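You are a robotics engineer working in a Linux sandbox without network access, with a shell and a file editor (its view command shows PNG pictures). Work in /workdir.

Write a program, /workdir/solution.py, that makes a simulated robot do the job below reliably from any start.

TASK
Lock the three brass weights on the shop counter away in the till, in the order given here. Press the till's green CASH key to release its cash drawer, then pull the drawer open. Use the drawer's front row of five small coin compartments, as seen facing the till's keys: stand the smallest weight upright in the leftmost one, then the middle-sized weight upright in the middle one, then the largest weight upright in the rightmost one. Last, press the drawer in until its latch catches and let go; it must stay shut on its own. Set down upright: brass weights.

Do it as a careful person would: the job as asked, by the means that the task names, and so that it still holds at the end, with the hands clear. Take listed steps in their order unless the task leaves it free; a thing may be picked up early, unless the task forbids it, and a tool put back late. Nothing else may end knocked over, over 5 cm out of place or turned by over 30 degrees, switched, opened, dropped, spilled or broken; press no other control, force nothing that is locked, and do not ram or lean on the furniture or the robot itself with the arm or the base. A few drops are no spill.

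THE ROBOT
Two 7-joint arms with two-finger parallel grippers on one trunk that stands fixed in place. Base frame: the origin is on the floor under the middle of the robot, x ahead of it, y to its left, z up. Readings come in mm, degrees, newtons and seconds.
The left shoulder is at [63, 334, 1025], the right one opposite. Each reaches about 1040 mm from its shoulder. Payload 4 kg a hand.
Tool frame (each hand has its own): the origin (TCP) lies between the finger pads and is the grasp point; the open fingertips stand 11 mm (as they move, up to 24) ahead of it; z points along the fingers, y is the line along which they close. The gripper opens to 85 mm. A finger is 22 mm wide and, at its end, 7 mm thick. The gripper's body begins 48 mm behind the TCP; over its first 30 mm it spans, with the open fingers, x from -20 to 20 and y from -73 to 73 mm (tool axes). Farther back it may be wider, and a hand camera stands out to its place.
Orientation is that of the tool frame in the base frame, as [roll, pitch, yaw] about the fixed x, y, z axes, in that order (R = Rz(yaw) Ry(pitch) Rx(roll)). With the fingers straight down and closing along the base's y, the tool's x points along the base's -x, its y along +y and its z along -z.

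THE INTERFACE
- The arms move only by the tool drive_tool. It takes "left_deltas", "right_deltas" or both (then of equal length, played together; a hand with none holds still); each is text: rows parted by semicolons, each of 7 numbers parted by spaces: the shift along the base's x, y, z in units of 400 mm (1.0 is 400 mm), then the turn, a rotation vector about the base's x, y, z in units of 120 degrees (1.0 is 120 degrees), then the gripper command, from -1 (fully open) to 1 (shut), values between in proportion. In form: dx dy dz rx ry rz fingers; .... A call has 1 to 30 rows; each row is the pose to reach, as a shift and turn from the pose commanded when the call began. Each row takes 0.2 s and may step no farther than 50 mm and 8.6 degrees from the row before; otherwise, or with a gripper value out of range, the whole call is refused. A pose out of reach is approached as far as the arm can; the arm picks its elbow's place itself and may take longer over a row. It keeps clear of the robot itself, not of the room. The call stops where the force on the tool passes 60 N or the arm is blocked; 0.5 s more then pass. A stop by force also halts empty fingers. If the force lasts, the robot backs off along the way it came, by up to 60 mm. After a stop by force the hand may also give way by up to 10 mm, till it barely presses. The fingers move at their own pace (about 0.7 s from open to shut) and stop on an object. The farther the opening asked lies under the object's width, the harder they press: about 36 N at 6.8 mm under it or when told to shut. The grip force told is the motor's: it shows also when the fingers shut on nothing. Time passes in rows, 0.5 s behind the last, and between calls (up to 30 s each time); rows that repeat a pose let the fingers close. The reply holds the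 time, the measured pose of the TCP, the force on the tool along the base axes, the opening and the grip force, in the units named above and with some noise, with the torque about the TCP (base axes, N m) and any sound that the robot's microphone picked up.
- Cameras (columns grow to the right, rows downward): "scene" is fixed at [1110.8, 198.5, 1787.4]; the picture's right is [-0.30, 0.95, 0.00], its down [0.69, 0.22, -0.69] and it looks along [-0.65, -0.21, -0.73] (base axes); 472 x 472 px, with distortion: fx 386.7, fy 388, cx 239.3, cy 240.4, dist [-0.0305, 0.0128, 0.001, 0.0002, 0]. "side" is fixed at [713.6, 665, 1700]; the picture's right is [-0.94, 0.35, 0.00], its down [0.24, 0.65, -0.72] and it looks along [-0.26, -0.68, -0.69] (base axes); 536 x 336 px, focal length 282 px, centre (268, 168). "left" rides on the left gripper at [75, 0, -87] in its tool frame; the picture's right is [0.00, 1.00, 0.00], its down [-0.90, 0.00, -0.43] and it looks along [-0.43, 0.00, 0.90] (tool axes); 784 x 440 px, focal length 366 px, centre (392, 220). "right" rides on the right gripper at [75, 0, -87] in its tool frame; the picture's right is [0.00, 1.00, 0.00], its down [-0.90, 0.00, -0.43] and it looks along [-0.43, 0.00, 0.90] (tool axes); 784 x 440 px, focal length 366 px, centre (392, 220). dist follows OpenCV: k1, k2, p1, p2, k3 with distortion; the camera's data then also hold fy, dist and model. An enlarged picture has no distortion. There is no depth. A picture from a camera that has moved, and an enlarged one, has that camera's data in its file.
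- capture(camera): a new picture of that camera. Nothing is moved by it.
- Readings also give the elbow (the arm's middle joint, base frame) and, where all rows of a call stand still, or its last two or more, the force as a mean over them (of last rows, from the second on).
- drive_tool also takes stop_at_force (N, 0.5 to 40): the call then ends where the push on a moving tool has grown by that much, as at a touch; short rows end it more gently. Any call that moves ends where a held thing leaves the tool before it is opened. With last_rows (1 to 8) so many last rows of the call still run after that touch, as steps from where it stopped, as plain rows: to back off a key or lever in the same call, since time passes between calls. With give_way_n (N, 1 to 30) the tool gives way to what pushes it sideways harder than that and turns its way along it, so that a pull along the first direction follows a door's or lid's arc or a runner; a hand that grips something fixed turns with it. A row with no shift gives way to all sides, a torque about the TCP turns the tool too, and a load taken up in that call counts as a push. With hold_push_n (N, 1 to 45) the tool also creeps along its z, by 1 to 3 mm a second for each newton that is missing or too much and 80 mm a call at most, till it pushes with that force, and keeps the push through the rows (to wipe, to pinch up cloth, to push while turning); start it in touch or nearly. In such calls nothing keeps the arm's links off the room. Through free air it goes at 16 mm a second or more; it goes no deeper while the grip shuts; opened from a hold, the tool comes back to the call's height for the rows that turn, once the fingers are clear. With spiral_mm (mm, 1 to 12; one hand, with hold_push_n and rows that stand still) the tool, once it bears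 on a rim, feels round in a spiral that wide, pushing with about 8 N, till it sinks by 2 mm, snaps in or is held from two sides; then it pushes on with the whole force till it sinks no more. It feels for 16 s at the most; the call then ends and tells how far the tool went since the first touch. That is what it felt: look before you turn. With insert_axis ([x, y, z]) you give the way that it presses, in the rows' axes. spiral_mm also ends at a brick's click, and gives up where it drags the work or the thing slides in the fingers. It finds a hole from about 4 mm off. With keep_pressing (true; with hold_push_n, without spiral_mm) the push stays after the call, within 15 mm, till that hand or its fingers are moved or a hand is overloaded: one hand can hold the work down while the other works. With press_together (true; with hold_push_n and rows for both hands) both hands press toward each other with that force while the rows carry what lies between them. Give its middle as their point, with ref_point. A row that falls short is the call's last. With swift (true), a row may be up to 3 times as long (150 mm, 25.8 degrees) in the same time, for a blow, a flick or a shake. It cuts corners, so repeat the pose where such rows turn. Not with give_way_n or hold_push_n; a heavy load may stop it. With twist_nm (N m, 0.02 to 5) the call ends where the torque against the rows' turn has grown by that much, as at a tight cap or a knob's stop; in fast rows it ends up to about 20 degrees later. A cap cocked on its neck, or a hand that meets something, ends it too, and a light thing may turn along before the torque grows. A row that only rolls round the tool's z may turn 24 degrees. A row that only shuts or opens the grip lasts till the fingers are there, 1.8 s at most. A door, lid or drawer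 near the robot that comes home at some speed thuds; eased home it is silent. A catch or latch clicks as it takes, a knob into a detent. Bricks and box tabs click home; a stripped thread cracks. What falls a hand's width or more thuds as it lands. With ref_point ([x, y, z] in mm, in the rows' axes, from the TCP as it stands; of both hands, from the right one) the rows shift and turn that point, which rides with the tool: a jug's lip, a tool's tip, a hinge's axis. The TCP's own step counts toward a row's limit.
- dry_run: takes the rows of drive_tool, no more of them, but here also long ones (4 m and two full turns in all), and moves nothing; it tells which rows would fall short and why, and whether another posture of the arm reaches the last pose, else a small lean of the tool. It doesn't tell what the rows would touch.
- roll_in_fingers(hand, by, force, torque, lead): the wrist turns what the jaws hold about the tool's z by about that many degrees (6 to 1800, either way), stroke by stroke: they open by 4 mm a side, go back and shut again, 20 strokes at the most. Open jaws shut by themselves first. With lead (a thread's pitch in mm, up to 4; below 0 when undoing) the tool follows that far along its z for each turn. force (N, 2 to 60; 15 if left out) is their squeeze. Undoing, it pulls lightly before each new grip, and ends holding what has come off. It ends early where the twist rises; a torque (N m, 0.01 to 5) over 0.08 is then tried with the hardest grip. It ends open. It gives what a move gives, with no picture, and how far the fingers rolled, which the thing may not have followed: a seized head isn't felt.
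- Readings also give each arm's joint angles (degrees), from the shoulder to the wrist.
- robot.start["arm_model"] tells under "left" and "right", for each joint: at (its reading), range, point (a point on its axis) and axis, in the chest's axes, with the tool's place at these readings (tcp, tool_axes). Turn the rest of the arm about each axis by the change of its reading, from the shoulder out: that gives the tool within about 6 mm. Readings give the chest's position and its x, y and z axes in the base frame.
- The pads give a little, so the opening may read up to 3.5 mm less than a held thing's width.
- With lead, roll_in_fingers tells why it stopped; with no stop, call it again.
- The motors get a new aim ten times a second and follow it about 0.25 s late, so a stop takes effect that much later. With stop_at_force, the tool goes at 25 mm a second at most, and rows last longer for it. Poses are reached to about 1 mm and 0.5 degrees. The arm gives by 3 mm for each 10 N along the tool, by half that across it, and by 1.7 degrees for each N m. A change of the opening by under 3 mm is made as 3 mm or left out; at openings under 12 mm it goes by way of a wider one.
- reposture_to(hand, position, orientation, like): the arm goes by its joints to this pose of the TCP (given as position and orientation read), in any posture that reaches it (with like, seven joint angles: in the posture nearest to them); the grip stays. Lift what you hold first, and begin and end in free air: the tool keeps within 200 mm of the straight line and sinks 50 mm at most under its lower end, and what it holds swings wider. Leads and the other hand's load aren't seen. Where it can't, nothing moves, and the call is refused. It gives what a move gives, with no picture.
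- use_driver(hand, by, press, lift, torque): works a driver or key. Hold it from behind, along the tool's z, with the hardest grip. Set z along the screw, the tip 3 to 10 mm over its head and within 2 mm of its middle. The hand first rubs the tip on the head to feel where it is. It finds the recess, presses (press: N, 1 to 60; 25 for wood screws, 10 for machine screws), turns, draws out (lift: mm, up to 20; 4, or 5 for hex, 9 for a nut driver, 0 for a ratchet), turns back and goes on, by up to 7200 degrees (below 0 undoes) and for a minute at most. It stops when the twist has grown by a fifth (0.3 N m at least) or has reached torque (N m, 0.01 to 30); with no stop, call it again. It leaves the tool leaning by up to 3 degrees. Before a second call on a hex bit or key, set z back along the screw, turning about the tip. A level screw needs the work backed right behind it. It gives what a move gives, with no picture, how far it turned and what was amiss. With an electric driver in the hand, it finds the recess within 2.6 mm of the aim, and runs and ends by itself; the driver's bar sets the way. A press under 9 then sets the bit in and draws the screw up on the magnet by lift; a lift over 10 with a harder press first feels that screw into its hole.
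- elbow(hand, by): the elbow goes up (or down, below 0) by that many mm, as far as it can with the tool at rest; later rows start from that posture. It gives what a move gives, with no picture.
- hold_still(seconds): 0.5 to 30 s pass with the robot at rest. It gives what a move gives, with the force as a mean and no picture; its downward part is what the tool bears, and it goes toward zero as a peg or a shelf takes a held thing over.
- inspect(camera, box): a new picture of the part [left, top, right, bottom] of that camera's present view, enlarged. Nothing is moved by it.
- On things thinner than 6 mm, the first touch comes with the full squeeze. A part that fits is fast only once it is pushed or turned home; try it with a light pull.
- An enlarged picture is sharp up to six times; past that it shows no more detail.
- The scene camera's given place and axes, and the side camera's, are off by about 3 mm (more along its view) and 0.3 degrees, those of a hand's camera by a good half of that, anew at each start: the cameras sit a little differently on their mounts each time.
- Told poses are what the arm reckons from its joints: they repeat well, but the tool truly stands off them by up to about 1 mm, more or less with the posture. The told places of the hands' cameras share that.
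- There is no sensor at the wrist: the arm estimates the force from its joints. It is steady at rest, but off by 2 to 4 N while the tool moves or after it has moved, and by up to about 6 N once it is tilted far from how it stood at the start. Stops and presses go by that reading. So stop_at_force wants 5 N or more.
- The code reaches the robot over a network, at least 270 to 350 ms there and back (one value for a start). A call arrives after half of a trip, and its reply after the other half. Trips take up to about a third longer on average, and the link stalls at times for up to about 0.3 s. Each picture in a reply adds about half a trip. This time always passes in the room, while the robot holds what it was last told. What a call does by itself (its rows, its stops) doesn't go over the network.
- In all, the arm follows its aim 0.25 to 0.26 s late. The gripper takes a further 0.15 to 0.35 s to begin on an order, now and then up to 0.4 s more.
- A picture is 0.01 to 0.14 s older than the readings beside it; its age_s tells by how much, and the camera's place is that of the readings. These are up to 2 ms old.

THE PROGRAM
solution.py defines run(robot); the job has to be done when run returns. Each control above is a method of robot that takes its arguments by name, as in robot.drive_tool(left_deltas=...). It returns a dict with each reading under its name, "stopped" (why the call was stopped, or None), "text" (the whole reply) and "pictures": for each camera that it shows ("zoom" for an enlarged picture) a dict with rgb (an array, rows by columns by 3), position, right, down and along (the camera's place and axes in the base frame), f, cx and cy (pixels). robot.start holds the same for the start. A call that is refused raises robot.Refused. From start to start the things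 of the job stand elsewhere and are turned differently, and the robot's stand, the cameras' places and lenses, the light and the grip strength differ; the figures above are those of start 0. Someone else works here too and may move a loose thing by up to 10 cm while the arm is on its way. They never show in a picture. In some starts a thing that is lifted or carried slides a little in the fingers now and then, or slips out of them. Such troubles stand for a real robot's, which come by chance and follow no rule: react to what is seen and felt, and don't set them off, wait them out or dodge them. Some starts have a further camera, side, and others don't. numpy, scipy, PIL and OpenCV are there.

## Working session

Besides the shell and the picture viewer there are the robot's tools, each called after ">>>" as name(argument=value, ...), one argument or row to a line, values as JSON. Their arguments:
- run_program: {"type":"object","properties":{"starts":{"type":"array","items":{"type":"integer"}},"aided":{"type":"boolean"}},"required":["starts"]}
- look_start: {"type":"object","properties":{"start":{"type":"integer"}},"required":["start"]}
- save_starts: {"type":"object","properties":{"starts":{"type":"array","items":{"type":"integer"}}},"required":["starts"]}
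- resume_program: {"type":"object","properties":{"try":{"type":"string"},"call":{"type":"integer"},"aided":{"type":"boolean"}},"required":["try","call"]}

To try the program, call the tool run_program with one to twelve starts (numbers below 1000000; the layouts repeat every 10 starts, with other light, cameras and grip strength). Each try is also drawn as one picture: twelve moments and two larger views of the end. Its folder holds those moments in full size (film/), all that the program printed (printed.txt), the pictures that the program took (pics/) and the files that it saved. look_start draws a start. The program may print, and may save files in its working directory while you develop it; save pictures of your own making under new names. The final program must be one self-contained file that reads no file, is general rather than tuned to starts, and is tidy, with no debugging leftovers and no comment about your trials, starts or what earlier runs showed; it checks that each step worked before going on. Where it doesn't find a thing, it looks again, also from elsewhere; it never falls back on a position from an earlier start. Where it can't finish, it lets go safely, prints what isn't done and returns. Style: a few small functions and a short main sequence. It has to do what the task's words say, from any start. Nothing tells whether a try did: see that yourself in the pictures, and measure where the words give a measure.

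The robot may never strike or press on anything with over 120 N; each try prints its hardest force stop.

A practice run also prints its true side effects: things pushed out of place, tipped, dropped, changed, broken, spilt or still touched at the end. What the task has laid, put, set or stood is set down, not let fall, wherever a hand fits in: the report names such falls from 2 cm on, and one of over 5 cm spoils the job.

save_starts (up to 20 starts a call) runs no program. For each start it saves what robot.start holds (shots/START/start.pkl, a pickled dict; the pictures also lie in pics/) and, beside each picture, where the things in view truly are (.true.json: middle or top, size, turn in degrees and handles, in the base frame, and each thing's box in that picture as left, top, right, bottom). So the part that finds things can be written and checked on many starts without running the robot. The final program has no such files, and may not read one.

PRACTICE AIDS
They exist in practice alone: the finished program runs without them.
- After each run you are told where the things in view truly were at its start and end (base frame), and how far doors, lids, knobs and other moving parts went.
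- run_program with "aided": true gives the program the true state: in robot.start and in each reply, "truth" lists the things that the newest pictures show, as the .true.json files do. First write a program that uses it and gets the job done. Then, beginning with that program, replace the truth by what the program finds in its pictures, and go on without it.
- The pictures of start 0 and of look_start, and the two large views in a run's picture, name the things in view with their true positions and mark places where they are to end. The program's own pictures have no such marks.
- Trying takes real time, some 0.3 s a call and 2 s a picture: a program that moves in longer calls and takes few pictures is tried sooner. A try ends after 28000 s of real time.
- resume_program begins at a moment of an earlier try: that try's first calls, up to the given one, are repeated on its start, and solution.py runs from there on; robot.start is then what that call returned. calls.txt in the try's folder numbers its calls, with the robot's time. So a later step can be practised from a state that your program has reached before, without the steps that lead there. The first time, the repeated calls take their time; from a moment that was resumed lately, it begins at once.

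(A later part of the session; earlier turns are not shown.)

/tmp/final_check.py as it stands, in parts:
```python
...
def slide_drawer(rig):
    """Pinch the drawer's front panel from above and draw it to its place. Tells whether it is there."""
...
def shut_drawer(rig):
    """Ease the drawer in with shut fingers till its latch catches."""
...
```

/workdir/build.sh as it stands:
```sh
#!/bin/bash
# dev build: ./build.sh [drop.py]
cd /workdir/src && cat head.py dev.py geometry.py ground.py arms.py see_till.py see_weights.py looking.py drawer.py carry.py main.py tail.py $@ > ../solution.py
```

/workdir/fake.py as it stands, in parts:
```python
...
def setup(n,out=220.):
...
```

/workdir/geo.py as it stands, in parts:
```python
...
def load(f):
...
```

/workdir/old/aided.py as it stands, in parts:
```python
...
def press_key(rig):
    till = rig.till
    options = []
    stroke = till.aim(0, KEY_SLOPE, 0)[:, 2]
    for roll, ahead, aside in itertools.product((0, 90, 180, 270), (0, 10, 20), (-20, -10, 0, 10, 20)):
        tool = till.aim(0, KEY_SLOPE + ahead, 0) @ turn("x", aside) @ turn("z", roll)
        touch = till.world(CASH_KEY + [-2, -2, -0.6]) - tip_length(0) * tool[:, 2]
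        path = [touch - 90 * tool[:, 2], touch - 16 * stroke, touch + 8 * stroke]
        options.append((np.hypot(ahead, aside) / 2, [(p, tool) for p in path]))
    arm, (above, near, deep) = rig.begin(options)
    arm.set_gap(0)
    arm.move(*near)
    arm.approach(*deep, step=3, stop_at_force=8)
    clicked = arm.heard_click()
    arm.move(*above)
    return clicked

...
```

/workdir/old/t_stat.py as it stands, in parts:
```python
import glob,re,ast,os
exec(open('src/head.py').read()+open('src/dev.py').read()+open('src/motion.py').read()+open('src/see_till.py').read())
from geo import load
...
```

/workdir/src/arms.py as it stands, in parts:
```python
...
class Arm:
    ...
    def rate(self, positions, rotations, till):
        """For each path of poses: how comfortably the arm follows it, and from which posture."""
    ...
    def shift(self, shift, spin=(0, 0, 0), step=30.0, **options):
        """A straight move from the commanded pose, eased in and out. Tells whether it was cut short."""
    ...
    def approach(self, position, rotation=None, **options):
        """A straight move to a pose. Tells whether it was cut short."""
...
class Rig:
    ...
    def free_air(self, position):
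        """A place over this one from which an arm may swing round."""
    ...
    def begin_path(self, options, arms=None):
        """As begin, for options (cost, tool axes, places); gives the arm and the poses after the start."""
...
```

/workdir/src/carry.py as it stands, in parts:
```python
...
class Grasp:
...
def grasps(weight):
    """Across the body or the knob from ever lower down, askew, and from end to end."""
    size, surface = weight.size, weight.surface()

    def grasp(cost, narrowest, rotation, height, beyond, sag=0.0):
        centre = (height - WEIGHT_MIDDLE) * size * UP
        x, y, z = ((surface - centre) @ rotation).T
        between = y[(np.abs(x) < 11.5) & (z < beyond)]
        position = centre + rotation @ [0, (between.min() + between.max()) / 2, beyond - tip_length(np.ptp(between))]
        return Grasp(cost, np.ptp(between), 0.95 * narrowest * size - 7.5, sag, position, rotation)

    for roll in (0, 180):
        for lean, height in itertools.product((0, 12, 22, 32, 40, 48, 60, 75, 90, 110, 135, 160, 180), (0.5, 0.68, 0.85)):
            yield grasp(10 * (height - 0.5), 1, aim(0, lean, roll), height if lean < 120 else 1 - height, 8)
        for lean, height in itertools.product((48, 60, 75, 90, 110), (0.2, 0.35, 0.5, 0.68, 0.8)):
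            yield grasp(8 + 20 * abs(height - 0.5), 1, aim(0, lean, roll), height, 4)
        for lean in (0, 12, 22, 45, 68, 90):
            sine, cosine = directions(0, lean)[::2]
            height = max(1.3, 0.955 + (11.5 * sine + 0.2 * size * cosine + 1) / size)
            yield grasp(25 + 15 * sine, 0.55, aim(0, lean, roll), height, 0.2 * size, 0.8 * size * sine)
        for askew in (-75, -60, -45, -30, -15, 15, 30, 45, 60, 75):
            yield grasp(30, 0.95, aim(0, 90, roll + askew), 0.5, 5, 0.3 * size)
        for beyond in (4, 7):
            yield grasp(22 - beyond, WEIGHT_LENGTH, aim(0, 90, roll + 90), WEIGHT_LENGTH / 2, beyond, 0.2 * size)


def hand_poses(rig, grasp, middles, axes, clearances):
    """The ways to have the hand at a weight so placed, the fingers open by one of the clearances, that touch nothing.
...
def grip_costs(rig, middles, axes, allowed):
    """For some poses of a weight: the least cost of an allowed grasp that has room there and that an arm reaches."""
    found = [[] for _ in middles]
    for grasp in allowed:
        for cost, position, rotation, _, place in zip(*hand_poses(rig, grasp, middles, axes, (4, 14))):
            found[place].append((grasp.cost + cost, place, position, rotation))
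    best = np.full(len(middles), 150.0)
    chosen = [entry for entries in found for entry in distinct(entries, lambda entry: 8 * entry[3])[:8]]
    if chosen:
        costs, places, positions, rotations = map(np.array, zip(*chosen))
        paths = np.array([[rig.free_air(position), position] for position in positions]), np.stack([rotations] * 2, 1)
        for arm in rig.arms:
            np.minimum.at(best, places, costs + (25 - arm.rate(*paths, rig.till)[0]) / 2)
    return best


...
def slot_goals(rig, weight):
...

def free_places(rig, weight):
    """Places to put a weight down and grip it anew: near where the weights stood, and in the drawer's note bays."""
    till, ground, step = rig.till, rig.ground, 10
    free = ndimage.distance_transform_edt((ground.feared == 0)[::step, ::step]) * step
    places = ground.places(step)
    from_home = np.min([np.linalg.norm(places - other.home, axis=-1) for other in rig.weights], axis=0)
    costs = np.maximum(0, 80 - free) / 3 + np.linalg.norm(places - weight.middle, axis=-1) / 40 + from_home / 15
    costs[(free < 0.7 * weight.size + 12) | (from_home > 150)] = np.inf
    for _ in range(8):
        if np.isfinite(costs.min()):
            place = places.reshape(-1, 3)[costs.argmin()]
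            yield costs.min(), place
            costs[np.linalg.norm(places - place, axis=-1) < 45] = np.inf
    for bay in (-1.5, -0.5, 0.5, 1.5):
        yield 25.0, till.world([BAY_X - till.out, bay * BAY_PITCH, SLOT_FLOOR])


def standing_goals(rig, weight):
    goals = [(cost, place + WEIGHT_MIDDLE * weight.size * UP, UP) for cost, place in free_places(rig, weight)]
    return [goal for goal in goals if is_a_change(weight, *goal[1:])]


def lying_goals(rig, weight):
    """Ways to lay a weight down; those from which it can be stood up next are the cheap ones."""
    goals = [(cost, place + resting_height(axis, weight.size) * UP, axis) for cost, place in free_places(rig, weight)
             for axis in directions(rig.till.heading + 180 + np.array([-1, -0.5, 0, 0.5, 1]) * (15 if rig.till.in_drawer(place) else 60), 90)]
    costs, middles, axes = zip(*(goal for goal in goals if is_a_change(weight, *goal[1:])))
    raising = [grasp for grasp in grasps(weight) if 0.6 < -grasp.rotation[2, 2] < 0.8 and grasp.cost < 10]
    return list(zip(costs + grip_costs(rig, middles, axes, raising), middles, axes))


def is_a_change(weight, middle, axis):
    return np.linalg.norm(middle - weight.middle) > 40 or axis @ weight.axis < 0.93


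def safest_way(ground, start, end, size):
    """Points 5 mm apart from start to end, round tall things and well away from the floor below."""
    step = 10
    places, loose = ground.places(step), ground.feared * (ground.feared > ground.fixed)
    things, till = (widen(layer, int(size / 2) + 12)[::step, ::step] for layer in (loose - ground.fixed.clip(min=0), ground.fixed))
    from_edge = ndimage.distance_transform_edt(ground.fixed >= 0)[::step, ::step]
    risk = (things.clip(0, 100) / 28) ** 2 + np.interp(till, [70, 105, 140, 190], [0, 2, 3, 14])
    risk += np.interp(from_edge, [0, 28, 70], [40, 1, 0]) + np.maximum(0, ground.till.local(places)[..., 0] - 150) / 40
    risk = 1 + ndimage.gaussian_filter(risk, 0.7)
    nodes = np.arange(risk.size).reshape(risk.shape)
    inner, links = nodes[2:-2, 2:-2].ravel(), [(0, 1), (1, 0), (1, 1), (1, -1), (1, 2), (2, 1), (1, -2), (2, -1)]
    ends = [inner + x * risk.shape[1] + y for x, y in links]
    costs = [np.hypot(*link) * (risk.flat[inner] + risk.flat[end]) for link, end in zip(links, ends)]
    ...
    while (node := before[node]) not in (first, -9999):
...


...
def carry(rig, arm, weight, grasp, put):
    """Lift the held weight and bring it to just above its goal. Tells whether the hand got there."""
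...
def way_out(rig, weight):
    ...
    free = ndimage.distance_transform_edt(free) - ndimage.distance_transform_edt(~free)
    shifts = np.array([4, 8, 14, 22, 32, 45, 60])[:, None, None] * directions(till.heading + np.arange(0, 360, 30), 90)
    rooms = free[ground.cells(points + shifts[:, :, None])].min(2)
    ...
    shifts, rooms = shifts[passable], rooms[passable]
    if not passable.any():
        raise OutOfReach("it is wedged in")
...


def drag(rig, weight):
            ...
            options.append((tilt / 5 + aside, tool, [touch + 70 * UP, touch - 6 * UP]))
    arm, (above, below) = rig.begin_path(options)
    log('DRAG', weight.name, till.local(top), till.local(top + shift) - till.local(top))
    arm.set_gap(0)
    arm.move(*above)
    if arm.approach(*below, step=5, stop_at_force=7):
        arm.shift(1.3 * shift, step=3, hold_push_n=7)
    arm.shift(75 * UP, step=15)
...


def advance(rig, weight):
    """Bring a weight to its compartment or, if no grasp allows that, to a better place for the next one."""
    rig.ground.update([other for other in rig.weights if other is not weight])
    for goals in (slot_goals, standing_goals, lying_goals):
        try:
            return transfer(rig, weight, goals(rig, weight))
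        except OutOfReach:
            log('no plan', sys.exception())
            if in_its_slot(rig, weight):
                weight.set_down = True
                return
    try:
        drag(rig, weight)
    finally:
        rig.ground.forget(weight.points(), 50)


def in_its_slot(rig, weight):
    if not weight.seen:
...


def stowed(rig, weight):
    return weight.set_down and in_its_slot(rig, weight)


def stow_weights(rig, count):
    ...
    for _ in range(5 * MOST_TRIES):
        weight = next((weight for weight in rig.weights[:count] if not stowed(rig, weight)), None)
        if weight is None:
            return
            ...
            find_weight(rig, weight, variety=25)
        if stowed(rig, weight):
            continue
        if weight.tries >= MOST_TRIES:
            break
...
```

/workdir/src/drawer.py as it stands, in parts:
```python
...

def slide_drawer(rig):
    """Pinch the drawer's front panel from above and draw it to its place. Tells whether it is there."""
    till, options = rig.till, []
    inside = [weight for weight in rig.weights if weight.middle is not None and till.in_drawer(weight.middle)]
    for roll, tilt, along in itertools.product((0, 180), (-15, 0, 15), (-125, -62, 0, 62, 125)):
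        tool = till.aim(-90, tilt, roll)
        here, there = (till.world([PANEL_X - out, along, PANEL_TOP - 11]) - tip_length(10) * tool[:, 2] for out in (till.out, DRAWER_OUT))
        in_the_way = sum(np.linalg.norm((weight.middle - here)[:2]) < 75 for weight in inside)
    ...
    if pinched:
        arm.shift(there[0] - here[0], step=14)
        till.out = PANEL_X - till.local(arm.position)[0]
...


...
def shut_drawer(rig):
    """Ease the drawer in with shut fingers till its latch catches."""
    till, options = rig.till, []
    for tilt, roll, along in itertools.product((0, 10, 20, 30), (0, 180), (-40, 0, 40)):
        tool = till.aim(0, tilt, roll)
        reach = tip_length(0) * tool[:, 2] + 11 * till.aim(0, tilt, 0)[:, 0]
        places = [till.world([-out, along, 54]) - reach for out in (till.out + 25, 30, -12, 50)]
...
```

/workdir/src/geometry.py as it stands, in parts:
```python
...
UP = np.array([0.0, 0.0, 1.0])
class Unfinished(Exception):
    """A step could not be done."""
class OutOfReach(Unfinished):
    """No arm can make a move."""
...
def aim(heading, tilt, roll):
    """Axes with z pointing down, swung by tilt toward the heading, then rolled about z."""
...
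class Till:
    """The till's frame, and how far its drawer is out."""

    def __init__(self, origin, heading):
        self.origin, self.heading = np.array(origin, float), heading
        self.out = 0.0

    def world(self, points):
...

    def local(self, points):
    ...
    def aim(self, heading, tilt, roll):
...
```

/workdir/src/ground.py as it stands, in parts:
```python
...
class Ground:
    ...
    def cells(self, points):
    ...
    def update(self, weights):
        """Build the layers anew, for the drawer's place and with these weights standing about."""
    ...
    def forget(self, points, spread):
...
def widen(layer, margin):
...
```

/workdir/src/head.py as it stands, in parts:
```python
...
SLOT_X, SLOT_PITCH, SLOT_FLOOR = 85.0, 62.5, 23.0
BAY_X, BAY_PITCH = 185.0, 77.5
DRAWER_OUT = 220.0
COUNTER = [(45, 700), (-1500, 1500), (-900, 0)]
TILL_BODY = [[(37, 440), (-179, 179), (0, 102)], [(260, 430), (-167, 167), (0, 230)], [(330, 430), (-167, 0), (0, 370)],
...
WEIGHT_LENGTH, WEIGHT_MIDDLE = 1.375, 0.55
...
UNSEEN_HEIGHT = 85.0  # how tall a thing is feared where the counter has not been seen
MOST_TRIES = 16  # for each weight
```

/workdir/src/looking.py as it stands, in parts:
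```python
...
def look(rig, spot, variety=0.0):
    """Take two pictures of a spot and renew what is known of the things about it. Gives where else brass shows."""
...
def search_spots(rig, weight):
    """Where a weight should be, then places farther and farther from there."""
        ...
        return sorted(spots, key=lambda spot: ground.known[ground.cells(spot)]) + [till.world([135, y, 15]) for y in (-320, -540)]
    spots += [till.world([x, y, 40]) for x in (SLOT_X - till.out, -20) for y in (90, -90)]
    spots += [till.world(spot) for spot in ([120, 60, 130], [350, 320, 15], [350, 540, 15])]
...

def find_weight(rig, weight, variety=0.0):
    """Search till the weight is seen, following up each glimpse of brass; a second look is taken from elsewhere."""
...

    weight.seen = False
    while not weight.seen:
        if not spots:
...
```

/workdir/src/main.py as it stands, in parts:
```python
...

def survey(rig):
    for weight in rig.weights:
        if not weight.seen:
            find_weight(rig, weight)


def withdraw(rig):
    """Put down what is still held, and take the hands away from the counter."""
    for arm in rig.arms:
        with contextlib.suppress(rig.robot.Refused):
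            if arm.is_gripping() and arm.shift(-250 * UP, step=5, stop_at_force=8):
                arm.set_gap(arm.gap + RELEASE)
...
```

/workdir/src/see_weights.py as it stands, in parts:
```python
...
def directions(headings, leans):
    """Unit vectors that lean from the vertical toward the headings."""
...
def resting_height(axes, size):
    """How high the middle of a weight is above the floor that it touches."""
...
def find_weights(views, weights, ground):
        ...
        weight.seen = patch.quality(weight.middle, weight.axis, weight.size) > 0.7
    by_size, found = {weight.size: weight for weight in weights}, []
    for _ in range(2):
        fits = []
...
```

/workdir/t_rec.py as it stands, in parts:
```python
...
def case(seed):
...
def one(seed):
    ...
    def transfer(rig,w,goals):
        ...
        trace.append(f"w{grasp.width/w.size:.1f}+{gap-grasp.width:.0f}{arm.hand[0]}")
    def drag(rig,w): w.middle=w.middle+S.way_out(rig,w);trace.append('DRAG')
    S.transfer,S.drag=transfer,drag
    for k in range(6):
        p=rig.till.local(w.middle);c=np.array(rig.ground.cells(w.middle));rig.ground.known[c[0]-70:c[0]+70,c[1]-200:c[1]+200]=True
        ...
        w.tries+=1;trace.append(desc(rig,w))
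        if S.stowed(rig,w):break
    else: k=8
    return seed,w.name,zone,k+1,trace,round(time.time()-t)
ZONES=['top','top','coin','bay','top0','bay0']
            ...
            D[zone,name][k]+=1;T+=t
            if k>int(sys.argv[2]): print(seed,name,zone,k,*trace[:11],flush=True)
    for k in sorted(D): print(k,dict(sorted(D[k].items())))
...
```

View /workdir/my/a.png

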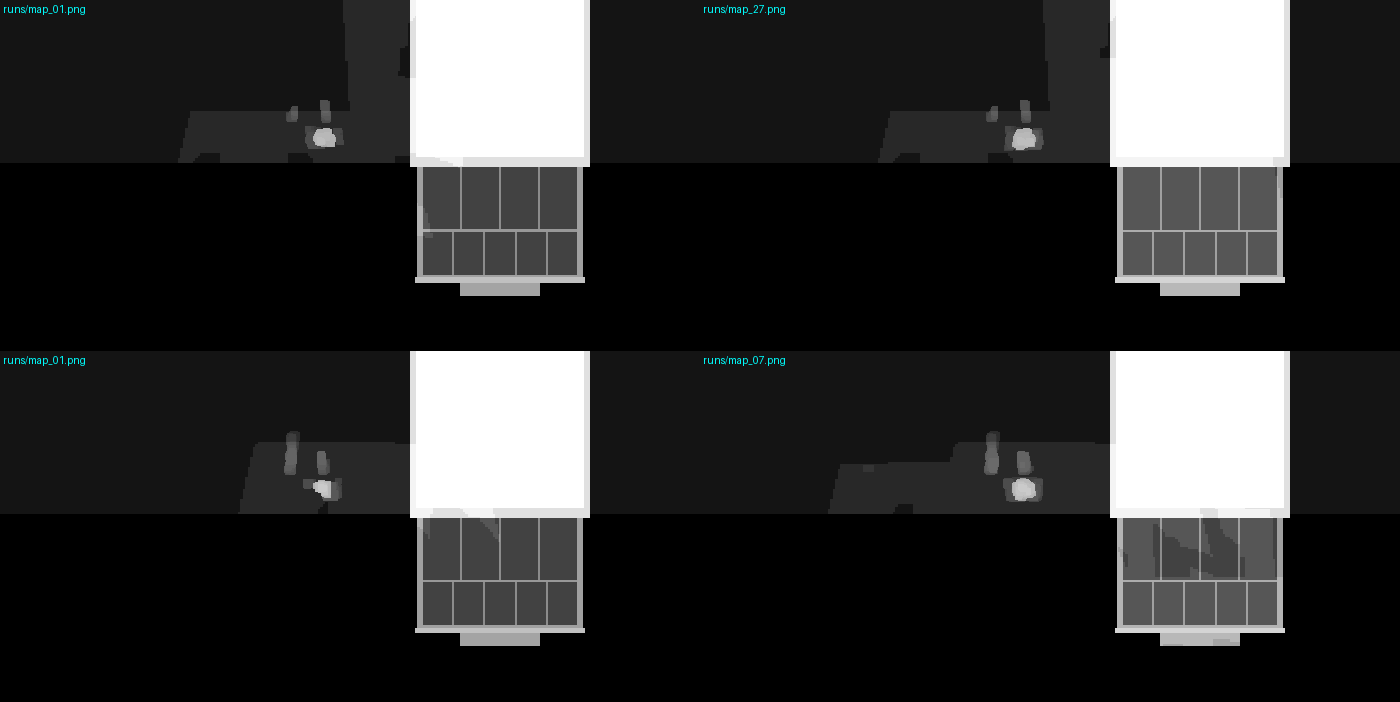

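```bash
cd /workdir && ./build.sh && cat > t_out.py <<'EOF'
from fake import *
import fake
res=[]
def lg(*a):
    if a[0]=='chosen': res.append(f"{a[1][0]}{a[3]:.0f}")
S.log=lg
for OUT in map(float,sys.argv[1:]):
  S.DRAWER_OUT=OUT
  for n in (0,1,2,3,4,6,8,9):
    f,rig=setup(n,70.);m=np.load(f'my/map{n}.npz');rig.ground.things,rig.ground.known=m['things'].copy(),m['known'].copy();res.clear()
    def step(name,fn):
        res.append('| '+name)
        try: fn()
        except S.Unfinished as e: res.append(str(e)[:20])
    f.width=10;step('slide',lambda:S.slide_drawer(rig));rig.till.out=OUT
    for w in rig.weights:
        rig.ground.update([o for o in rig.weights if o is not w])
        step(w.name,lambda:S.transfer(rig,w,S.slot_goals(rig,w)));w.middle=S.slot_goals(rig,w)[0][1];w.axis=S.UP;f.width=0;step('look',lambda:S.look(rig,w.middle))
    f.width=10;step('slide',lambda:S.slide_drawer(rig));f.width=0;step('shut',lambda:S.shut_drawer(rig))
    print(OUT,n,*res,'miss',round(f.worst,1),flush=True)
EOF
export OMP_NUM_THREADS=1 OPENBLAS_NUM_THREADS=1; (python t_out.py 220 > my/o1.txt &  python t_out.py 280 > my/o2.txt; wait); cat my/o1.txt my/o2.txt
```

```text
220.0 0 | slide r23 | small l-1 | look l11 | middle l12 | look l11 | large l8 | look l11 | slide l17 | shut r12 miss 0.0
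220.0 1 | slide r24 | small l-24 | look r8 | middle l5 | look l11 | large l-6 | look l10 | slide r16 | shut r16 miss 0.0
220.0 2 | slide r23 | small l5 | look l11 | middle l17 | look l9 | large l11 | look l11 | slide r16 | shut r7 miss 0.0
220.0 3 | slide r24 | small l4 | look l11 | middle l11 | look l11 | large l3 | look l8 | slide r17 | shut r16 miss 0.0
220.0 4 | slide l21 | small l-0 | look l14 | middle l13 | look l14 | large l17 | look l11 | slide l23 | shut r15 miss 0.0
220.0 6 | slide r24 | small l2 | look l11 | middle l7 | look l9 | large l-19 | look r8 | slide r22 | shut r16 miss 0.0
220.0 8 | slide l22 | small l4 | look l15 | middle l13 | look l13 | large l15 | look l11 | slide l23 | shut l19 miss 0.0
220.0 9 | slide r22 | small r6 | look r11 | middle l5 | look l9 | large l3 | look l10 | slide r16 | shut r7 miss 0.0
280.0 0 | slide r23 | small l-1 | look l11 | middle l12 | look l9 | large l11 | look l10 | slide r16 | shut r3 miss 0.0
280.0 1 | slide r24 | small l-24 | look r8 | middle l4 | look r8 | large l-2 | look r8 | slide r23 | shut r13 miss 0.0
280.0 2 | slide r22 | small l5 | look l9 | middle l17 | look r6 | large l5 | look r9 | slide r14 | shut r-6 miss 0.0
280.0 3 | slide r22 | small l4 | look l11 | middle l11 | look l9 | large l7 | look l11 | slide r16 | shut r7 miss 0.0
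280.0 4 | slide l21 | small l0 | look l13 | middle l15 | look l14 | large l17 | look l11 | slide l22 | shut r1 miss 0.0
280.0 6 | slide r24 | small l2 | look l11 | middle l10 | look l11 | large l-6 | look l10 | slide r17 | shut r12 miss 0.0
280.0 8 | slide l22 | small l1 | look l13 | middle l16 | look l12 | large l17 | look l11 | slide l24 | shut l13 miss 0.0
280.0 9 | slide r20 | small l5 | look r4 | middle l5 | look r9 | large l-3 | look r9 | slide r16 | shut r0 miss 0.0
```

```bash
cd /workdir && cp -r src old/src_v2 && python - <<'EOF'
def sub(p,a,b):
    s=open(p).read(); assert s.count(a)==1,(p,a,s.count(a)); open(p,'w').write(s.replace(a,b))
c='src/carry.py'
sub(c,'''        for lean, height in itertools.product((0, 12, 22, 32, 40, 48, 60, 75, 90, 110, 135, 160, 180), (0.5, 0.68, 0.85)):
            yield grasp(10 * (height - 0.5), 1, aim(0, lean, roll), height if lean < 120 else 1 - height, 8)
        for lean, height in itertools.product((48, 60, 75, 90, 110), (0.2, 0.35, 0.5, 0.68, 0.8)):
            yield grasp(8 + 20 * abs(height - 0.5), 1, aim(0, lean, roll), height, 4)
''','''        for lean, height in itertools.product((0, 12, 22, 32, 135, 160, 180), (0.5, 0.68, 0.85)):
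            yield grasp(15 * (height - 0.5), 1, aim(0, lean, roll), height if lean < 120 else 1 - height, 8)
        for lean, height, beyond in itertools.product((40, 48, 60, 75, 90, 110), (0.2, 0.35, 0.5, 0.68, 0.85), (4, 8, 12, 17)):
            past_axis = np.abs(directions(0, lean)) @ [beyond, 0, 11]
            if beyond < 0.45 * size:
                yield grasp(1.5 * max(0, 16 - past_axis) + 15 * abs(height - 0.5), 1, aim(0, lean, roll), height, beyond)
''')
sub(c,'''    """Across the body or the knob from ever lower down, askew, and from end to end."""''',
 '''    """Across the body or the knob from ever lower down, askew, and from end to end. Deep grasps are the cheap ones."""''')
s=open(c).read()
old=s[s.index('def free_places('):s.index('def is_a_change(')]
sub(c,old,'''def free_places(rig, weight):
    """Places to put a weight down and grip it anew: near where the weights stood, and in the drawer's note bays."""
    till, ground, step = rig.till, rig.ground, 10
    free = ndimage.distance_transform_edt((ground.feared == 0)[::step, ::step]) * step
    places, in_drawer = ground.places(step), till.in_drawer(weight.middle)
    from_home = np.min([np.linalg.norm(places - other.home, axis=-1) for other in rig.weights], axis=0)
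    costs = np.maximum(0, 80 - free) / 3 + np.linalg.norm(places - weight.middle, axis=-1) / 40 + from_home / 15
    costs[(free < 0.7 * weight.size + 12) | (from_home > 150)] = np.inf
    for _ in range(8):
        if np.isfinite(costs.min()):
            place = places.reshape(-1, 3)[costs.argmin()]
            yield costs.min() + 50 * in_drawer, place
            costs[np.linalg.norm(places - place, axis=-1) < 45] = np.inf
    for x, bay in itertools.product(np.arange(BAY_X - till.out, -20, 35), (-1.5, -0.5, 0.5, 1.5)):
        yield 4 * abs(bay) + 25 * (not in_drawer), till.world([x, bay * BAY_PITCH, SLOT_FLOOR])


def regrip_goals(rig, weight):
    """Ways to put a weight down for another grasp: standing, or lying so that it can be stood up next."""
    standing, lying = [], []
    for cost, place in free_places(rig, weight):
        spread = 12 if rig.till.in_drawer(place) else 60
        for axis in [UP, *directions(rig.till.heading + 180 + spread * np.linspace(-1, 1, 5), 90)]:
            middle = place + resting_height(axis, weight.size) * UP
            if np.linalg.norm(middle - weight.middle) > 40 or axis @ weight.axis < 0.93:
                (standing if axis is UP else lying).append((cost, middle, axis))
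    costs, middles, axes = zip(*lying)
    raising = [grasp for grasp in grasps(weight) if 0.6 < -grasp.rotation[2, 2] < 0.8 and grasp.cost < 13]
    return standing + list(zip(costs + grip_costs(rig, middles, axes, raising), middles, axes))


''')
s=open(c).read()
sub(c,s[s.index('def is_a_change('):s.index('def safest_way(')],'')
sub(c,'''    things, till = (widen(layer, int(size / 2) + 12)[::step, ::step] for layer in (loose - ground.fixed.clip(min=0), ground.fixed))
    from_edge = ndimage.distance_transform_edt(ground.fixed >= 0)[::step, ::step]
    risk = (things.clip(0, 100) / 28) ** 2 + np.interp(till, [70, 105, 140, 190], [0, 2, 3, 14])
''','''    things, till = (widen(layer, int(size / 2) + 12)[::step, ::step] for layer in (loose - ground.fixed.clip(min=0), ground.fixed))
    from_edge = ndimage.distance_transform_edt(ground.fixed >= 0)[::step, ::step]
    risk = (things.clip(0, 100) / 28) ** 2 + np.interp(till, [70, 105, 140, 190], [0, 2, 3, 14])
    risk += widen(ground.things, int(size / 2) + 35)[::step, ::step] > 55
''')
sub(c,'''    shifts = np.array([4, 8, 14, 22, 32, 45, 60])[:, None, None]''','''    shifts = np.array([4, 8, 14, 22, 32, 45, 60, 80, 105])[:, None, None]''')
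s=open(c).read()
old=s[s.index('    if not passable.any():'):s.index('def drag(')]
sub(c,old,'''    grips = grip_costs(rig, weight.middle + shifts, [weight.axis] * len(shifts), grasps(weight)) if passable.any() else [NO_GRIP]
    if min(grips) == NO_GRIP and till.in_drawer(weight.middle):
        # Rolled against a wall, it comes to lie straight.
        return 15 * directions(np.degrees(np.arctan2(weight.axis[1], weight.axis[0])) + np.random.choice([-90, 90]), 90)
    if not passable.any():
        raise OutOfReach("it is wedged in")
    far = np.linalg.norm(shifts, axis=1)
    k = np.argmin(grips + far / 4 - rooms.clip(max=25) + weight.tries * np.random.random(len(shifts)))
    return shifts[k] * min(1, 22 / far[k])


''')
sub(c,"best = np.full(len(middles), 150.0)","best = np.full(len(middles), NO_GRIP)")
sub(c,'''    if arm.approach(*below, step=5, stop_at_force=7):
''','''    if arm.approach(*below, step=5, stop_at_force=7) or arm.position[2] > below[0][2] + 2:
''')
s=open(c).read()
old=s[s.index('def advance('):s.index('def in_its_slot(')]
sub(c,old,'''def advance(rig, weight):
    """Bring a weight to its compartment or, if no grasp allows that, to a better place for the next one."""
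    rig.ground.update([other for other in rig.weights if other is not weight])
    with contextlib.suppress(OutOfReach):
        return transfer(rig, weight, slot_goals(rig, weight))
    if in_its_slot(rig, weight):
        weight.set_down = True
    elif rig.till.in_drawer(weight.middle) and rig.till.stop < DRAWER_FAR_OUT:
        slide_drawer(rig, DRAWER_FAR_OUT)
    else:
        with contextlib.suppress(OutOfReach):
            return transfer(rig, weight, regrip_goals(rig, weight))
        drag(rig, weight)


''')
sub(c,'''    arm, (above, below) = rig.begin_path(options)
''','''    ground.forget(points, 50)
    arm, (above, below) = rig.begin_path(options)
''')
sub(c,'''        if stowed(rig, weight):
            continue
''','''        if weight is not next_weight(rig, count):
            continue
''')
sub(c,'''        weight = next((weight for weight in rig.weights[:count] if not stowed(rig, weight)), None)
''','''        weight = next_weight(rig, count)
''')
sub(c,'''def stowed(rig, weight):
    return weight.set_down and in_its_slot(rig, weight)
''','''def next_weight(rig, count):
    """Of the first so many weights, the first that is not known to stand as it was set down in its compartment."""
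    return next((weight for weight in rig.weights[:count] if not (weight.set_down and in_its_slot(rig, weight))), None)
''')
h='src/head.py'
sub(h,"DRAWER_OUT = 220.0\n","DRAWER_OUT, DRAWER_FAR_OUT = 220.0, 280.0\n")
sub(h,"MOST_TRIES = 16  # for each weight","NO_GRIP = 150.0  # the cost of a place where a weight can't be gripped\nMOST_TRIES = 30  # for each weight")
g='src/geometry.py'
sub(g,'''    """The till's frame, and how far its drawer is out."""''','''    """The till's frame, how far its drawer is out, and the stop where that is to be kept."""''')
sub(g,"        self.out = 0.0\n","        self.out, self.stop = 0.0, DRAWER_OUT\n")
d='src/drawer.py'
sub(d,'''def slide_drawer(rig):
    """Pinch the drawer's front panel from above and draw it to its place. Tells whether it is there."""
    till, options = rig.till, []
''','''def slide_drawer(rig, stop=None):
    """Pinch the drawer's front panel from above and draw it to its stop, or to a new one. Tells whether it is there."""
    till, options, before = rig.till, [], rig.till.out
    till.stop = stop or till.stop
''')
sub(d,"for out in (till.out, DRAWER_OUT))","for out in (till.out, till.stop))")
sub(d,"arm.shift(there[0] - here[0], step=14)","arm.shift(there[0] - here[0], step=5 if inside else 14)")
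sub(d,'''        weight.seen = False
    return pinched and till.out > DRAWER_OUT - 15''','''        weight.middle, weight.seen = weight.middle + (before - till.out) * directions(till.heading, 90), False
    return pinched and abs(till.out - till.stop) < 15''')
sub(d,'''    """Ease the drawer in with shut fingers till its latch catches."""
    till, options = rig.till, []
''','''    """Ease the drawer in with shut fingers till its latch catches."""
    till, options = rig.till, []
    if till.stop > DRAWER_OUT:
        slide_drawer(rig, DRAWER_OUT)
''')
l='src/looking.py'
sub(l,'''    spots += [till.world([x, y, 40]) for x in (SLOT_X - till.out, -20) for y in (90, -90)]''','''    spots += [till.world([x, y, 40]) for x in (SLOT_X - till.out, -30) for y in (90, -90)]''')
s=open(l).read()
old=s[s.index('def find_weight('):]
sub(l,old,'''def search(rig, weight, variety):
    """Look till the weight is seen, following up each glimpse of brass. Tells whether it was found."""
    spots, glimpsed, visited = search_spots(rig, weight), [], []

    def visits(spot):
        return sum(np.linalg.norm(spot - other) < 30 for other in visited)

    def unexplained(spot):
        return not any(other.seen and np.linalg.norm(spot - other.middle) < other.size + 15 for other in rig.weights)

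    weight.seen = False
    while spots and not weight.seen:
        leads = [spot for spot in glimpsed if visits(spot) < 3 and unexplained(spot) and len(visited) < 25]
        spot = min(leads, key=lambda spot: np.linalg.norm(spot - visited[0]) + 100 * visits(spot)) if leads else spots.pop(0)
        with contextlib.suppress(OutOfReach):
            glimpsed += look(rig, spot, variety + weight.tries + 25 * (visits(spot) > 0))
        visited.append(spot)
    return weight.seen


def find_weight(rig, weight, variety=0.0):
    """Search for a weight; failing that, again from other sides and with the back of the drawer drawn out into view."""
    if not search(rig, weight, variety):
        slide_drawer(rig, DRAWER_FAR_OUT)
        if not search(rig, weight, 25):
            raise Unfinished(f"the {weight.name} weight was not found")
''')
w='src/see_weights.py'
sub(w,'''    by_size, found = {weight.size: weight for weight in weights}, []
''','''    by_size = {weight.size: weight for weight in weights if weight in expected or not (weight.seen and weight.set_down)}
    found = []
''')
m='src/main.py'
sub(m,'''def survey(rig):
    for weight in rig.weights:
        if not weight.seen:
            find_weight(rig, weight)
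''','''def survey(rig):
    """Find the weights, and see the counter behind them, over which they will be carried."""
    for weight in rig.weights:
        if not weight.seen:
            find_weight(rig, weight)
    for y in np.arange(300, max(rig.till.local(weight.middle)[1] for weight in rig.weights), 60):
        spot = rig.till.world([215, y, 15])
        if not rig.ground.known[rig.ground.cells(spot)]:
            with contextlib.suppress(OutOfReach):
                look(rig, spot)
''')
# offline sim
t='t_rec.py'
sub(t,'''    S.transfer,S.drag=transfer,drag
    for k in range(6):''','''    def slide(rig,stop):
        T=rig.till
        for o in rig.weights:
            if T.in_drawer(o.middle): o.middle=o.middle+(T.out-stop)*S.directions(T.heading,90)
        T.out=T.stop=stop;trace.append('OUT')
    S.transfer,S.drag,S.slide_drawer=transfer,drag,slide
    for k in range(7):''')
sub(t,"if S.stowed(rig,w):break","if w.set_down and S.in_its_slot(rig,w):break")
sub(t,"return seed,w.name,zone,k+1,trace","return seed,w.name,zone,k+1-('OUT' in trace),trace")
sub(t,"*trace[:11]","*trace[:13]")
EOF
./build.sh && export OMP_NUM_THREADS=1 OPENBLAS_NUM_THREADS=1 && time timeout 570 python t_rec.py "list(range(20,40))+[1,61,126,131,81,140,141,154]" 0 2>&1 | cut -c1-220
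```

```text
21 small coin 4 ([-114, 72], 343) OUT ([-174, 72], 343) DRAG ([-193, 61], 343) w1.4+8l ([220, 440], 120) w1.0+24l ([210, 530], 'up') w1.0+24l ([-191, 120], 'up')
20 large coin 8 ([-146, -132], 359) OUT ([-206, -132], 359) DRAG ([-202, -125], 359) w0.6+8r ([-95, 39], 168) w1.0+4r ([-60, -39], 186) w1.4+24r ([-60, 39], 186) w1.4+24r ([-60, -39], 186)
23 small coin 4 ([-108, 133], 258) OUT ([-168, 133], 258) DRAG ([-180, 126], 258) w1.0+4r ([110, 320], 210) w1.0+24r ([110, 310], 'up') w1.0+24r ([-191, 125], 'up')
22 large coin 8 ([-121, 60], 198) OUT ([-181, 60], 198) DRAG ([-177, 46], 198) w1.0+4r ([-60, -39], 186) w1.4+24r ([-60, 39], 186) w1.4+24r ([-60, -39], 186) w1.4+24r ([-60, 39], 186)
24 middle coin 8 ([-129, 63], 101) OUT ([-189, 63], 101) w1.0+4l ([-60, -39], 168) w1.4+24l ([-60, 39], 192) w1.4+24l ([-60, -39], 168) w1.4+24l ([-60, 39], 192) w1.4+24l ([-60, -39], 168)
25 middle coin 8 ([-131, 63], 243) OUT ([-191, 63], 243) w1.0+4r ([-60, 39], 192) w1.4+24r ([-60, -39], 168) w1.4+24r ([-60, 39], 192) w1.4+24r ([-60, -39], 168) w1.4+24r ([-60, 39], 192)
26 large coin 4 ([-129, -61], 350) OUT ([-189, -61], 350) DRAG ([-203, -61], 350) w0.6+4r ([-25, -39], 186) w1.0+4r ([-25, 39], 180) w1.0+8r ([-187, -125], 'up')
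27 small coin 8 ([-141, 53], 5) OUT ([-201, 53], 5) w0.6+4l ([110, 400], 240) w1.0+24l ([110, 400], 210) w1.0+24l ([110, 400], 240) w1.0+24l ([110, 400], 210) w1.0+24l ([110, 400], 240)
28 middle coin 8 ([-150, -2], 346) OUT ([-210, -2], 346) w1.0+4l ([-60, 39], 192) w1.4+24l ([-60, -39], 168) w1.4+24l ([-60, 39], 192) w1.4+24l ([-60, -39], 168) w1.4+24l ([-60, 39], 192)
29 large coin 5 ([-146, 57], 352) OUT ([-206, 57], 352) DRAG ([-202, 64], 352) w0.6+4r ([-25, 39], 186) w1.0+4r ([-25, -39], 174) w1.0+4r ([-25, 39], 180) w1.0+8l ([-195, -125], 'up')
30 small bay 2 ([-12, 135], 276) OUT ([-72, 135], 276) w1.0+24r ([120, 240], 'up') w1.0+24l ([-191, 125], 'up')
32 large bay 5 ([-13, 32], 195) OUT ([-73, 32], 195) w1.4+14r ([-60, -39], 186) w1.4+24r ([-60, 39], 174) w1.4+24r ([-60, -39], 186) w1.4+24r ([-60, 39], 180) w1.0+8r ([-195, -125], 'up')
31 middle bay 8 ([-4, 114], 24) OUT ([-64, 114], 24) w1.4+24r ([-60, -39], 168) w1.4+24r ([-60, 39], 192) w1.4+24r ([-60, -39], 168) w1.4+24r ([-60, 39], 192) w1.4+24r ([-60, -39], 168)
33 large bay 2 ([-51, 118], 212) OUT ([-111, 118], 212) w1.0+4r ([-60, -39], 180) w1.0+8l ([-195, -125], 'up')
35 small bay 3 ([-44, 129], 271) OUT ([-104, 129], 271) w1.0+24l ([110, 330], 210) w1.0+24l ([110, 330], 'up') w1.0+24l ([-191, 125], 'up')
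34 small bay 8 ([-74, 23], 269) OUT ([-134, 23], 269) DRAG ([-115, 34], 269) w1.0+14l ([100, 570], 150) w1.0+24l ([100, 620], 150) w1.0+24l ([100, 570], 150) w1.0+24l ([100, 620], 150)
36 middle bay 8 ([-71, 24], 89) OUT ([-131, 24], 89) DRAG ([-112, 35], 89) w1.0+4r ([-60, -39], 168) w1.4+24r ([-60, 39], 192) w1.4+24r ([-60, -39], 168) w1.4+24r ([-60, 39], 192)
37 small bay 8 ([-59, 137], 252) OUT ([-119, 137], 252) w1.0+4l ([110, 400], 240) w1.0+24l ([110, 400], 210) w1.0+24l ([110, 400], 240) w1.0+24l ([110, 400], 210) w1.0+24l ([110, 400], 240)
39 large bay 2 ([-30, 110], 356) OUT ([-90, 110], 356) w1.4+24r ([110, 320], 120) w1.0+24l ([-195, -125], 'up')
38 small bay 8 ([2, 126], 45) OUT ([-58, 126], 45) w1.5+24l ([100, 580], 120) w1.0+24l ([100, 580], 150) w1.0+24l ([100, 580], 120) w1.0+24l ([100, 580], 150) w1.0+24l ([100, 580], 120)
1 middle top 9 ([86, 212], 342) DRAG ([93, 224], 342) DRAG ([89, 224], 342) DRAG ([93, 224], 342) DRAG ([89, 224], 342) DRAG ([93, 224], 342) DRAG ([89, 224], 342)
61 middle top 9 ([162, 220], 278) DRAG ([181, 231], 278) DRAG ([195, 231], 278) DRAG ([199, 233], 278) DRAG ([201, 237], 278) DRAG ([197, 235], 278) DRAG ([199, 231], 278)
126 small top 5 ([75, 199], 339) DRAG ([86, 218], 339) DRAG ([97, 237], 339) w1.0+8l ([70, 410], 240) w1.0+24l ([110, 380], 'up') w1.0+24l ([-131, 125], 'up')
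131 middle top 4 ([142, 221], 216) DRAG ([164, 221], 216) w1.5+8l ([220, 440], 210) w1.0+24l ([210, 480], 150) w1.0+24l ([-135, -5], 'up')
81 small coin 3 ([-154, 115], 332) OUT ([-214, 115], 332) DRAG ([-207, 127], 332) w1.0+4r ([70, 250], 180) w0.6+24r ([-191, 125], 'up')
140 middle coin 8 ([-120, -5], 337) OUT ([-180, -5], 337) w1.0+4r ([-60, 39], 192) w1.4+24r ([-60, -39], 168) w1.4+24r ([-60, 39], 192) w1.4+24r ([-60, -39], 168) w1.4+24r ([-60, 39], 192)
141 middle coin 8 ([-151, -7], 69) OUT ([-211, -7], 69) DRAG ([-197, -7], 69) w1.0+8r ([-25, -39], 168) w1.4+8r ([-60, 39], 192) w1.4+24r ([-60, -39], 168) w1.4+24r ([-95, 39], 192)
154 small bay 4 ([-62, 16], 192) OUT ([-122, 16], 192) DRAG ([-103, 27], 192) w1.0+4l ([100, 570], 150) w1.0+24l ([100, 570], 'up') w1.0+24l ([-191, 125], 'up')
('bay', 'large') {2: 2, 5: 1}
('bay', 'middle') {8: 2}
('bay', 'small') {2: 1, 3: 1, 4: 1, 8: 3}
('coin', 'large') {4: 1, 5: 1, 8: 2}
('coin', 'middle') {8: 5}
('coin', 'small') {3: 1, 4: 2, 8: 1}
('top', 'middle') {4: 1, 9: 2}
('top', 'small') {5: 1}
time 1028
real	8m52.654s
user	16m53.080s
sys	0m2.111s
```

```bash
cd /workdir && python - <<'EOF'
def sub(p,a,b):
    s=open(p).read(); assert s.count(a)==1,(p,a,s.count(a)); open(p,'w').write(s.replace(a,b))
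c='src/carry.py'
s=open(c).read()
sub(c,s[s.index('def regrip_goals('):s.index('def safest_way(')],'''def standing_goals(rig, weight):
    goals = [(cost, place + WEIGHT_MIDDLE * weight.size * UP, UP) for cost, place in free_places(rig, weight)]
    return [goal for goal in goals if is_a_change(weight, *goal[1:])]


def lying_goals(rig, weight):
    """Ways to lay a weight down; those from which it can be stood up next are the cheap ones."""
    goals = [(cost, place + resting_height(axis, weight.size) * UP, axis) for cost, place in free_places(rig, weight)
             for axis in directions(rig.till.heading + 180 + np.linspace(-1, 1, 5) * (12 if rig.till.in_drawer(place) else 60), 90)]
    costs, middles, axes = zip(*(goal for goal in goals if is_a_change(weight, *goal[1:])))
    raising = [grasp for grasp in grasps(weight) if 0.6 < -grasp.rotation[2, 2] < 0.8 and grasp.cost < 13]
    return list(zip(costs + grip_costs(rig, middles, axes, raising), middles, axes))


def is_a_change(weight, middle, axis):
    return np.linalg.norm(middle - weight.middle) > 40 or axis @ weight.axis < 0.93


''')
sub(c,'''    elif rig.till.in_drawer(weight.middle) and rig.till.stop < DRAWER_FAR_OUT:
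        slide_drawer(rig, DRAWER_FAR_OUT)
    else:
        with contextlib.suppress(OutOfReach):
            return transfer(rig, weight, regrip_goals(rig, weight))
''','''    elif till.in_drawer(weight.middle) and till.local(weight.middle)[0] > -85 and till.stop < DRAWER_FAR_OUT:
        slide_drawer(rig, DRAWER_FAR_OUT)
    else:
        for goals in (standing_goals, lying_goals):
            with contextlib.suppress(OutOfReach):
                return transfer(rig, weight, goals(rig, weight))
''')
sub(c,'''    rig.ground.update([other for other in rig.weights if other is not weight])
    with''','''    till = rig.till
    rig.ground.update([other for other in rig.weights if other is not weight])
    with''')
EOF
./build.sh; cat > t_dbg.py <<'EOF'
from t_rec import *
for spec in sys.argv[1:]:
    seed,u,v,h=map(int,spec.split(','));f,rig,w,zone=case(seed);T=rig.till
    w.axis=S.directions(T.heading+h,90);w.middle=T.world([u,v,(23 if u<40 else 0)+S.resting_height(w.axis,w.size)])
    print('==',spec,w.name,w.middle,'grip cost',S.grip_costs(rig,[w.middle],[w.axis],S.grasps(w)))
    n=0
    for gr in S.grasps(w):
        c,P,R,gaps,_=S.hand_poses(rig,gr,[w.middle],[w.axis],(4,8,14,24))
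        for k in range(len(c)):
            m=[a.rate(np.array([[rig.free_air(P[k]),P[k]]]),np.array([[R[k],R[k]]]),T)[0][0] for a in rig.arms]
            lean=np.degrees(np.arccos(-gr.rotation[2,2]));n+=1
            if n<12: print(f'w{gr.width/w.size:.2f} lean {lean:.0f} c {gr.cost:.0f}+{c[k]:.0f} gap+{gaps[k]-gr.width:.0f}',R[k][:,0],R[k][:,2],np.array(m))
    print(n,'grasps')
EOF
export OMP_NUM_THREADS=1 OPENBLAS_NUM_THREADS=1; python t_dbg.py 61,197,235,278 61,199,233,278 61,100,225,278 61,130,225,278 1,93,224,342 1,89,224,342 1,130,230,342 | cut -c1-150; python - <<'EOF'
import numpy as np,cv2
m=np.load('my/map1.npz');cv2.imwrite('my/a.png',cv2.resize(np.clip(m['things'].clip(0)*2.5+40*m['known'],0,255).astype('u1')[330+330:330:-1,1650:1150:-1],None,fx=2,fy=2))
EOF
```

```text
== 61,197,235,278 middle [793.   15.  895.5] grip cost [9.8]
w0.98 lean 135 c 0+12 gap+24 [ 0.1 -0.7  0.7] [ 0.1 -0.7 -0.7] [23.3 -inf]
w0.98 lean 135 c 3+12 gap+24 [ 0.1 -0.7  0.7] [ 0.1 -0.7 -0.7] [23.4 -inf]
w0.98 lean 135 c 5+22 gap+14 [ 0.1 -0.7  0.7] [ 0.1 -0.7 -0.7] [23.4 -inf]
w0.98 lean 135 c 0+18 gap+24 [-0.1  0.7 -0.7] [ 0.1 -0.7 -0.7] [19.9 -inf]
4 grasps
== 61,199,233,278 middle [795.   13.  895.5] grip cost [10.3]
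w0.98 lean 135 c 0+9 gap+24 [ 0.1 -0.7  0.7] [ 0.1 -0.7 -0.7] [22.5 -inf]
w0.98 lean 135 c 3+12 gap+24 [ 0.1 -0.7  0.7] [ 0.1 -0.7 -0.7] [23.3 -inf]
w0.98 lean 135 c 5+18 gap+24 [ 0.1 -0.7  0.7] [ 0.1 -0.7 -0.7] [23.4 -inf]
w0.98 lean 135 c 0+18 gap+24 [-0.1  0.7 -0.7] [ 0.1 -0.7 -0.7] [19.2 -inf]
4 grasps
== 61,100,225,278 middle [696.    5.  895.5] grip cost [40.3]
w0.98 lean 110 c 15+24 gap+24 [ 0.1 -0.9  0.3] [ 0.  -0.3 -0.9] [22.3 -inf]
1 grasps
== 61,130,225,278 middle [726.    5.  895.5] grip cost [25.]
w0.98 lean 110 c 17+13 gap+24 [ 0.1 -0.9  0.3] [ 0.  -0.3 -0.9] [12.8 -inf]
w0.98 lean 110 c 12+7 gap+24 [ 0.1 -0.9  0.3] [ 0.  -0.3 -0.9] [12.2 -inf]
w0.98 lean 110 c 15+13 gap+24 [ 0.1 -0.9  0.3] [ 0.  -0.3 -0.9] [10.6 -inf]
w0.98 lean 110 c 9+24 gap+24 [ 0.1 -0.9  0.3] [ 0.  -0.3 -0.9] [ 9.9 -inf]
4 grasps
== 1,93,224,342 middle [689.    4.  895.5] grip cost [22.3]
w0.98 lean 135 c 0+37 gap+8 [ 0.7 -0.2  0.7] [ 0.7 -0.2 -0.7] [21.2 22.9]
w0.98 lean 135 c 3+26 gap+8 [ 0.7 -0.2  0.7] [ 0.7 -0.2 -0.7] [21.2 22.8]
w0.98 lean 135 c 5+22 gap+14 [ 0.7 -0.2  0.7] [ 0.7 -0.2 -0.7] [21.2 22.8]
w1.53 lean 90 c 30+12 gap+24 [ 0.5  0.8 -0.2] [-0.1 -0.2 -1. ] [-inf -inf]
w0.98 lean 135 c 0+37 gap+8 [-0.7  0.2 -0.7] [ 0.7 -0.2 -0.7] [22.9 20.4]
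w0.98 lean 135 c 3+26 gap+8 [-0.7  0.2 -0.7] [ 0.7 -0.2 -0.7] [22.9 20.4]
w0.98 lean 135 c 5+22 gap+14 [-0.7  0.2 -0.7] [ 0.7 -0.2 -0.7] [22.9 20.4]
w1.57 lean 90 c 30+23 gap+24 [-0.2  1.  -0.2] [-0.1 -0.2 -1. ] [-inf -inf]
w1.53 lean 90 c 30+23 gap+24 [ 0.   1.  -0.2] [-0.1 -0.2 -1. ] [-inf -inf]
w1.38 lean 90 c 18+6 gap+24 [ 0.3  0.9 -0.3] [-0.1 -0.2 -1. ] [-inf -inf]
w1.38 lean 90 c 15+6 gap+24 [ 0.3  0.9 -0.3] [-0.1 -0.2 -1. ] [-inf -inf]
11 grasps
== 1,89,224,342 middle [685.    4.  895.5] grip cost [22.3]
w0.98 lean 135 c 0+26 gap+8 [ 0.7 -0.2  0.7] [ 0.7 -0.2 -0.7] [21.2 22.8]
w0.98 lean 135 c 3+26 gap+8 [ 0.7 -0.2  0.7] [ 0.7 -0.2 -0.7] [21.2 22.8]
w0.98 lean 135 c 5+20 gap+8 [ 0.7 -0.2  0.7] [ 0.7 -0.2 -0.7] [21.2 22.8]
w1.53 lean 90 c 30+10 gap+14 [ 0.5  0.8 -0.2] [-0.1 -0.2 -1. ] [-inf -inf]
w0.98 lean 135 c 0+26 gap+8 [-0.7  0.2 -0.7] [ 0.7 -0.2 -0.7] [22.9 20.4]
w0.98 lean 135 c 3+26 gap+8 [-0.7  0.2 -0.7] [ 0.7 -0.2 -0.7] [22.9 20.4]
w0.98 lean 135 c 5+20 gap+8 [-0.7  0.2 -0.7] [ 0.7 -0.2 -0.7] [22.9 20.4]
w1.53 lean 90 c 30+23 gap+24 [ 0.   1.  -0.2] [-0.1 -0.2 -1. ] [-inf -inf]
w1.38 lean 90 c 18+12 gap+24 [ 0.3  0.9 -0.3] [-0.1 -0.2 -1. ] [-inf -inf]
w1.38 lean 90 c 15+12 gap+24 [ 0.3  0.9 -0.3] [-0.1 -0.2 -1. ] [-inf -inf]
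10 grasps
== 1,130,230,342 middle [726.   10.  895.5] grip cost [150.]
0 grasps
```

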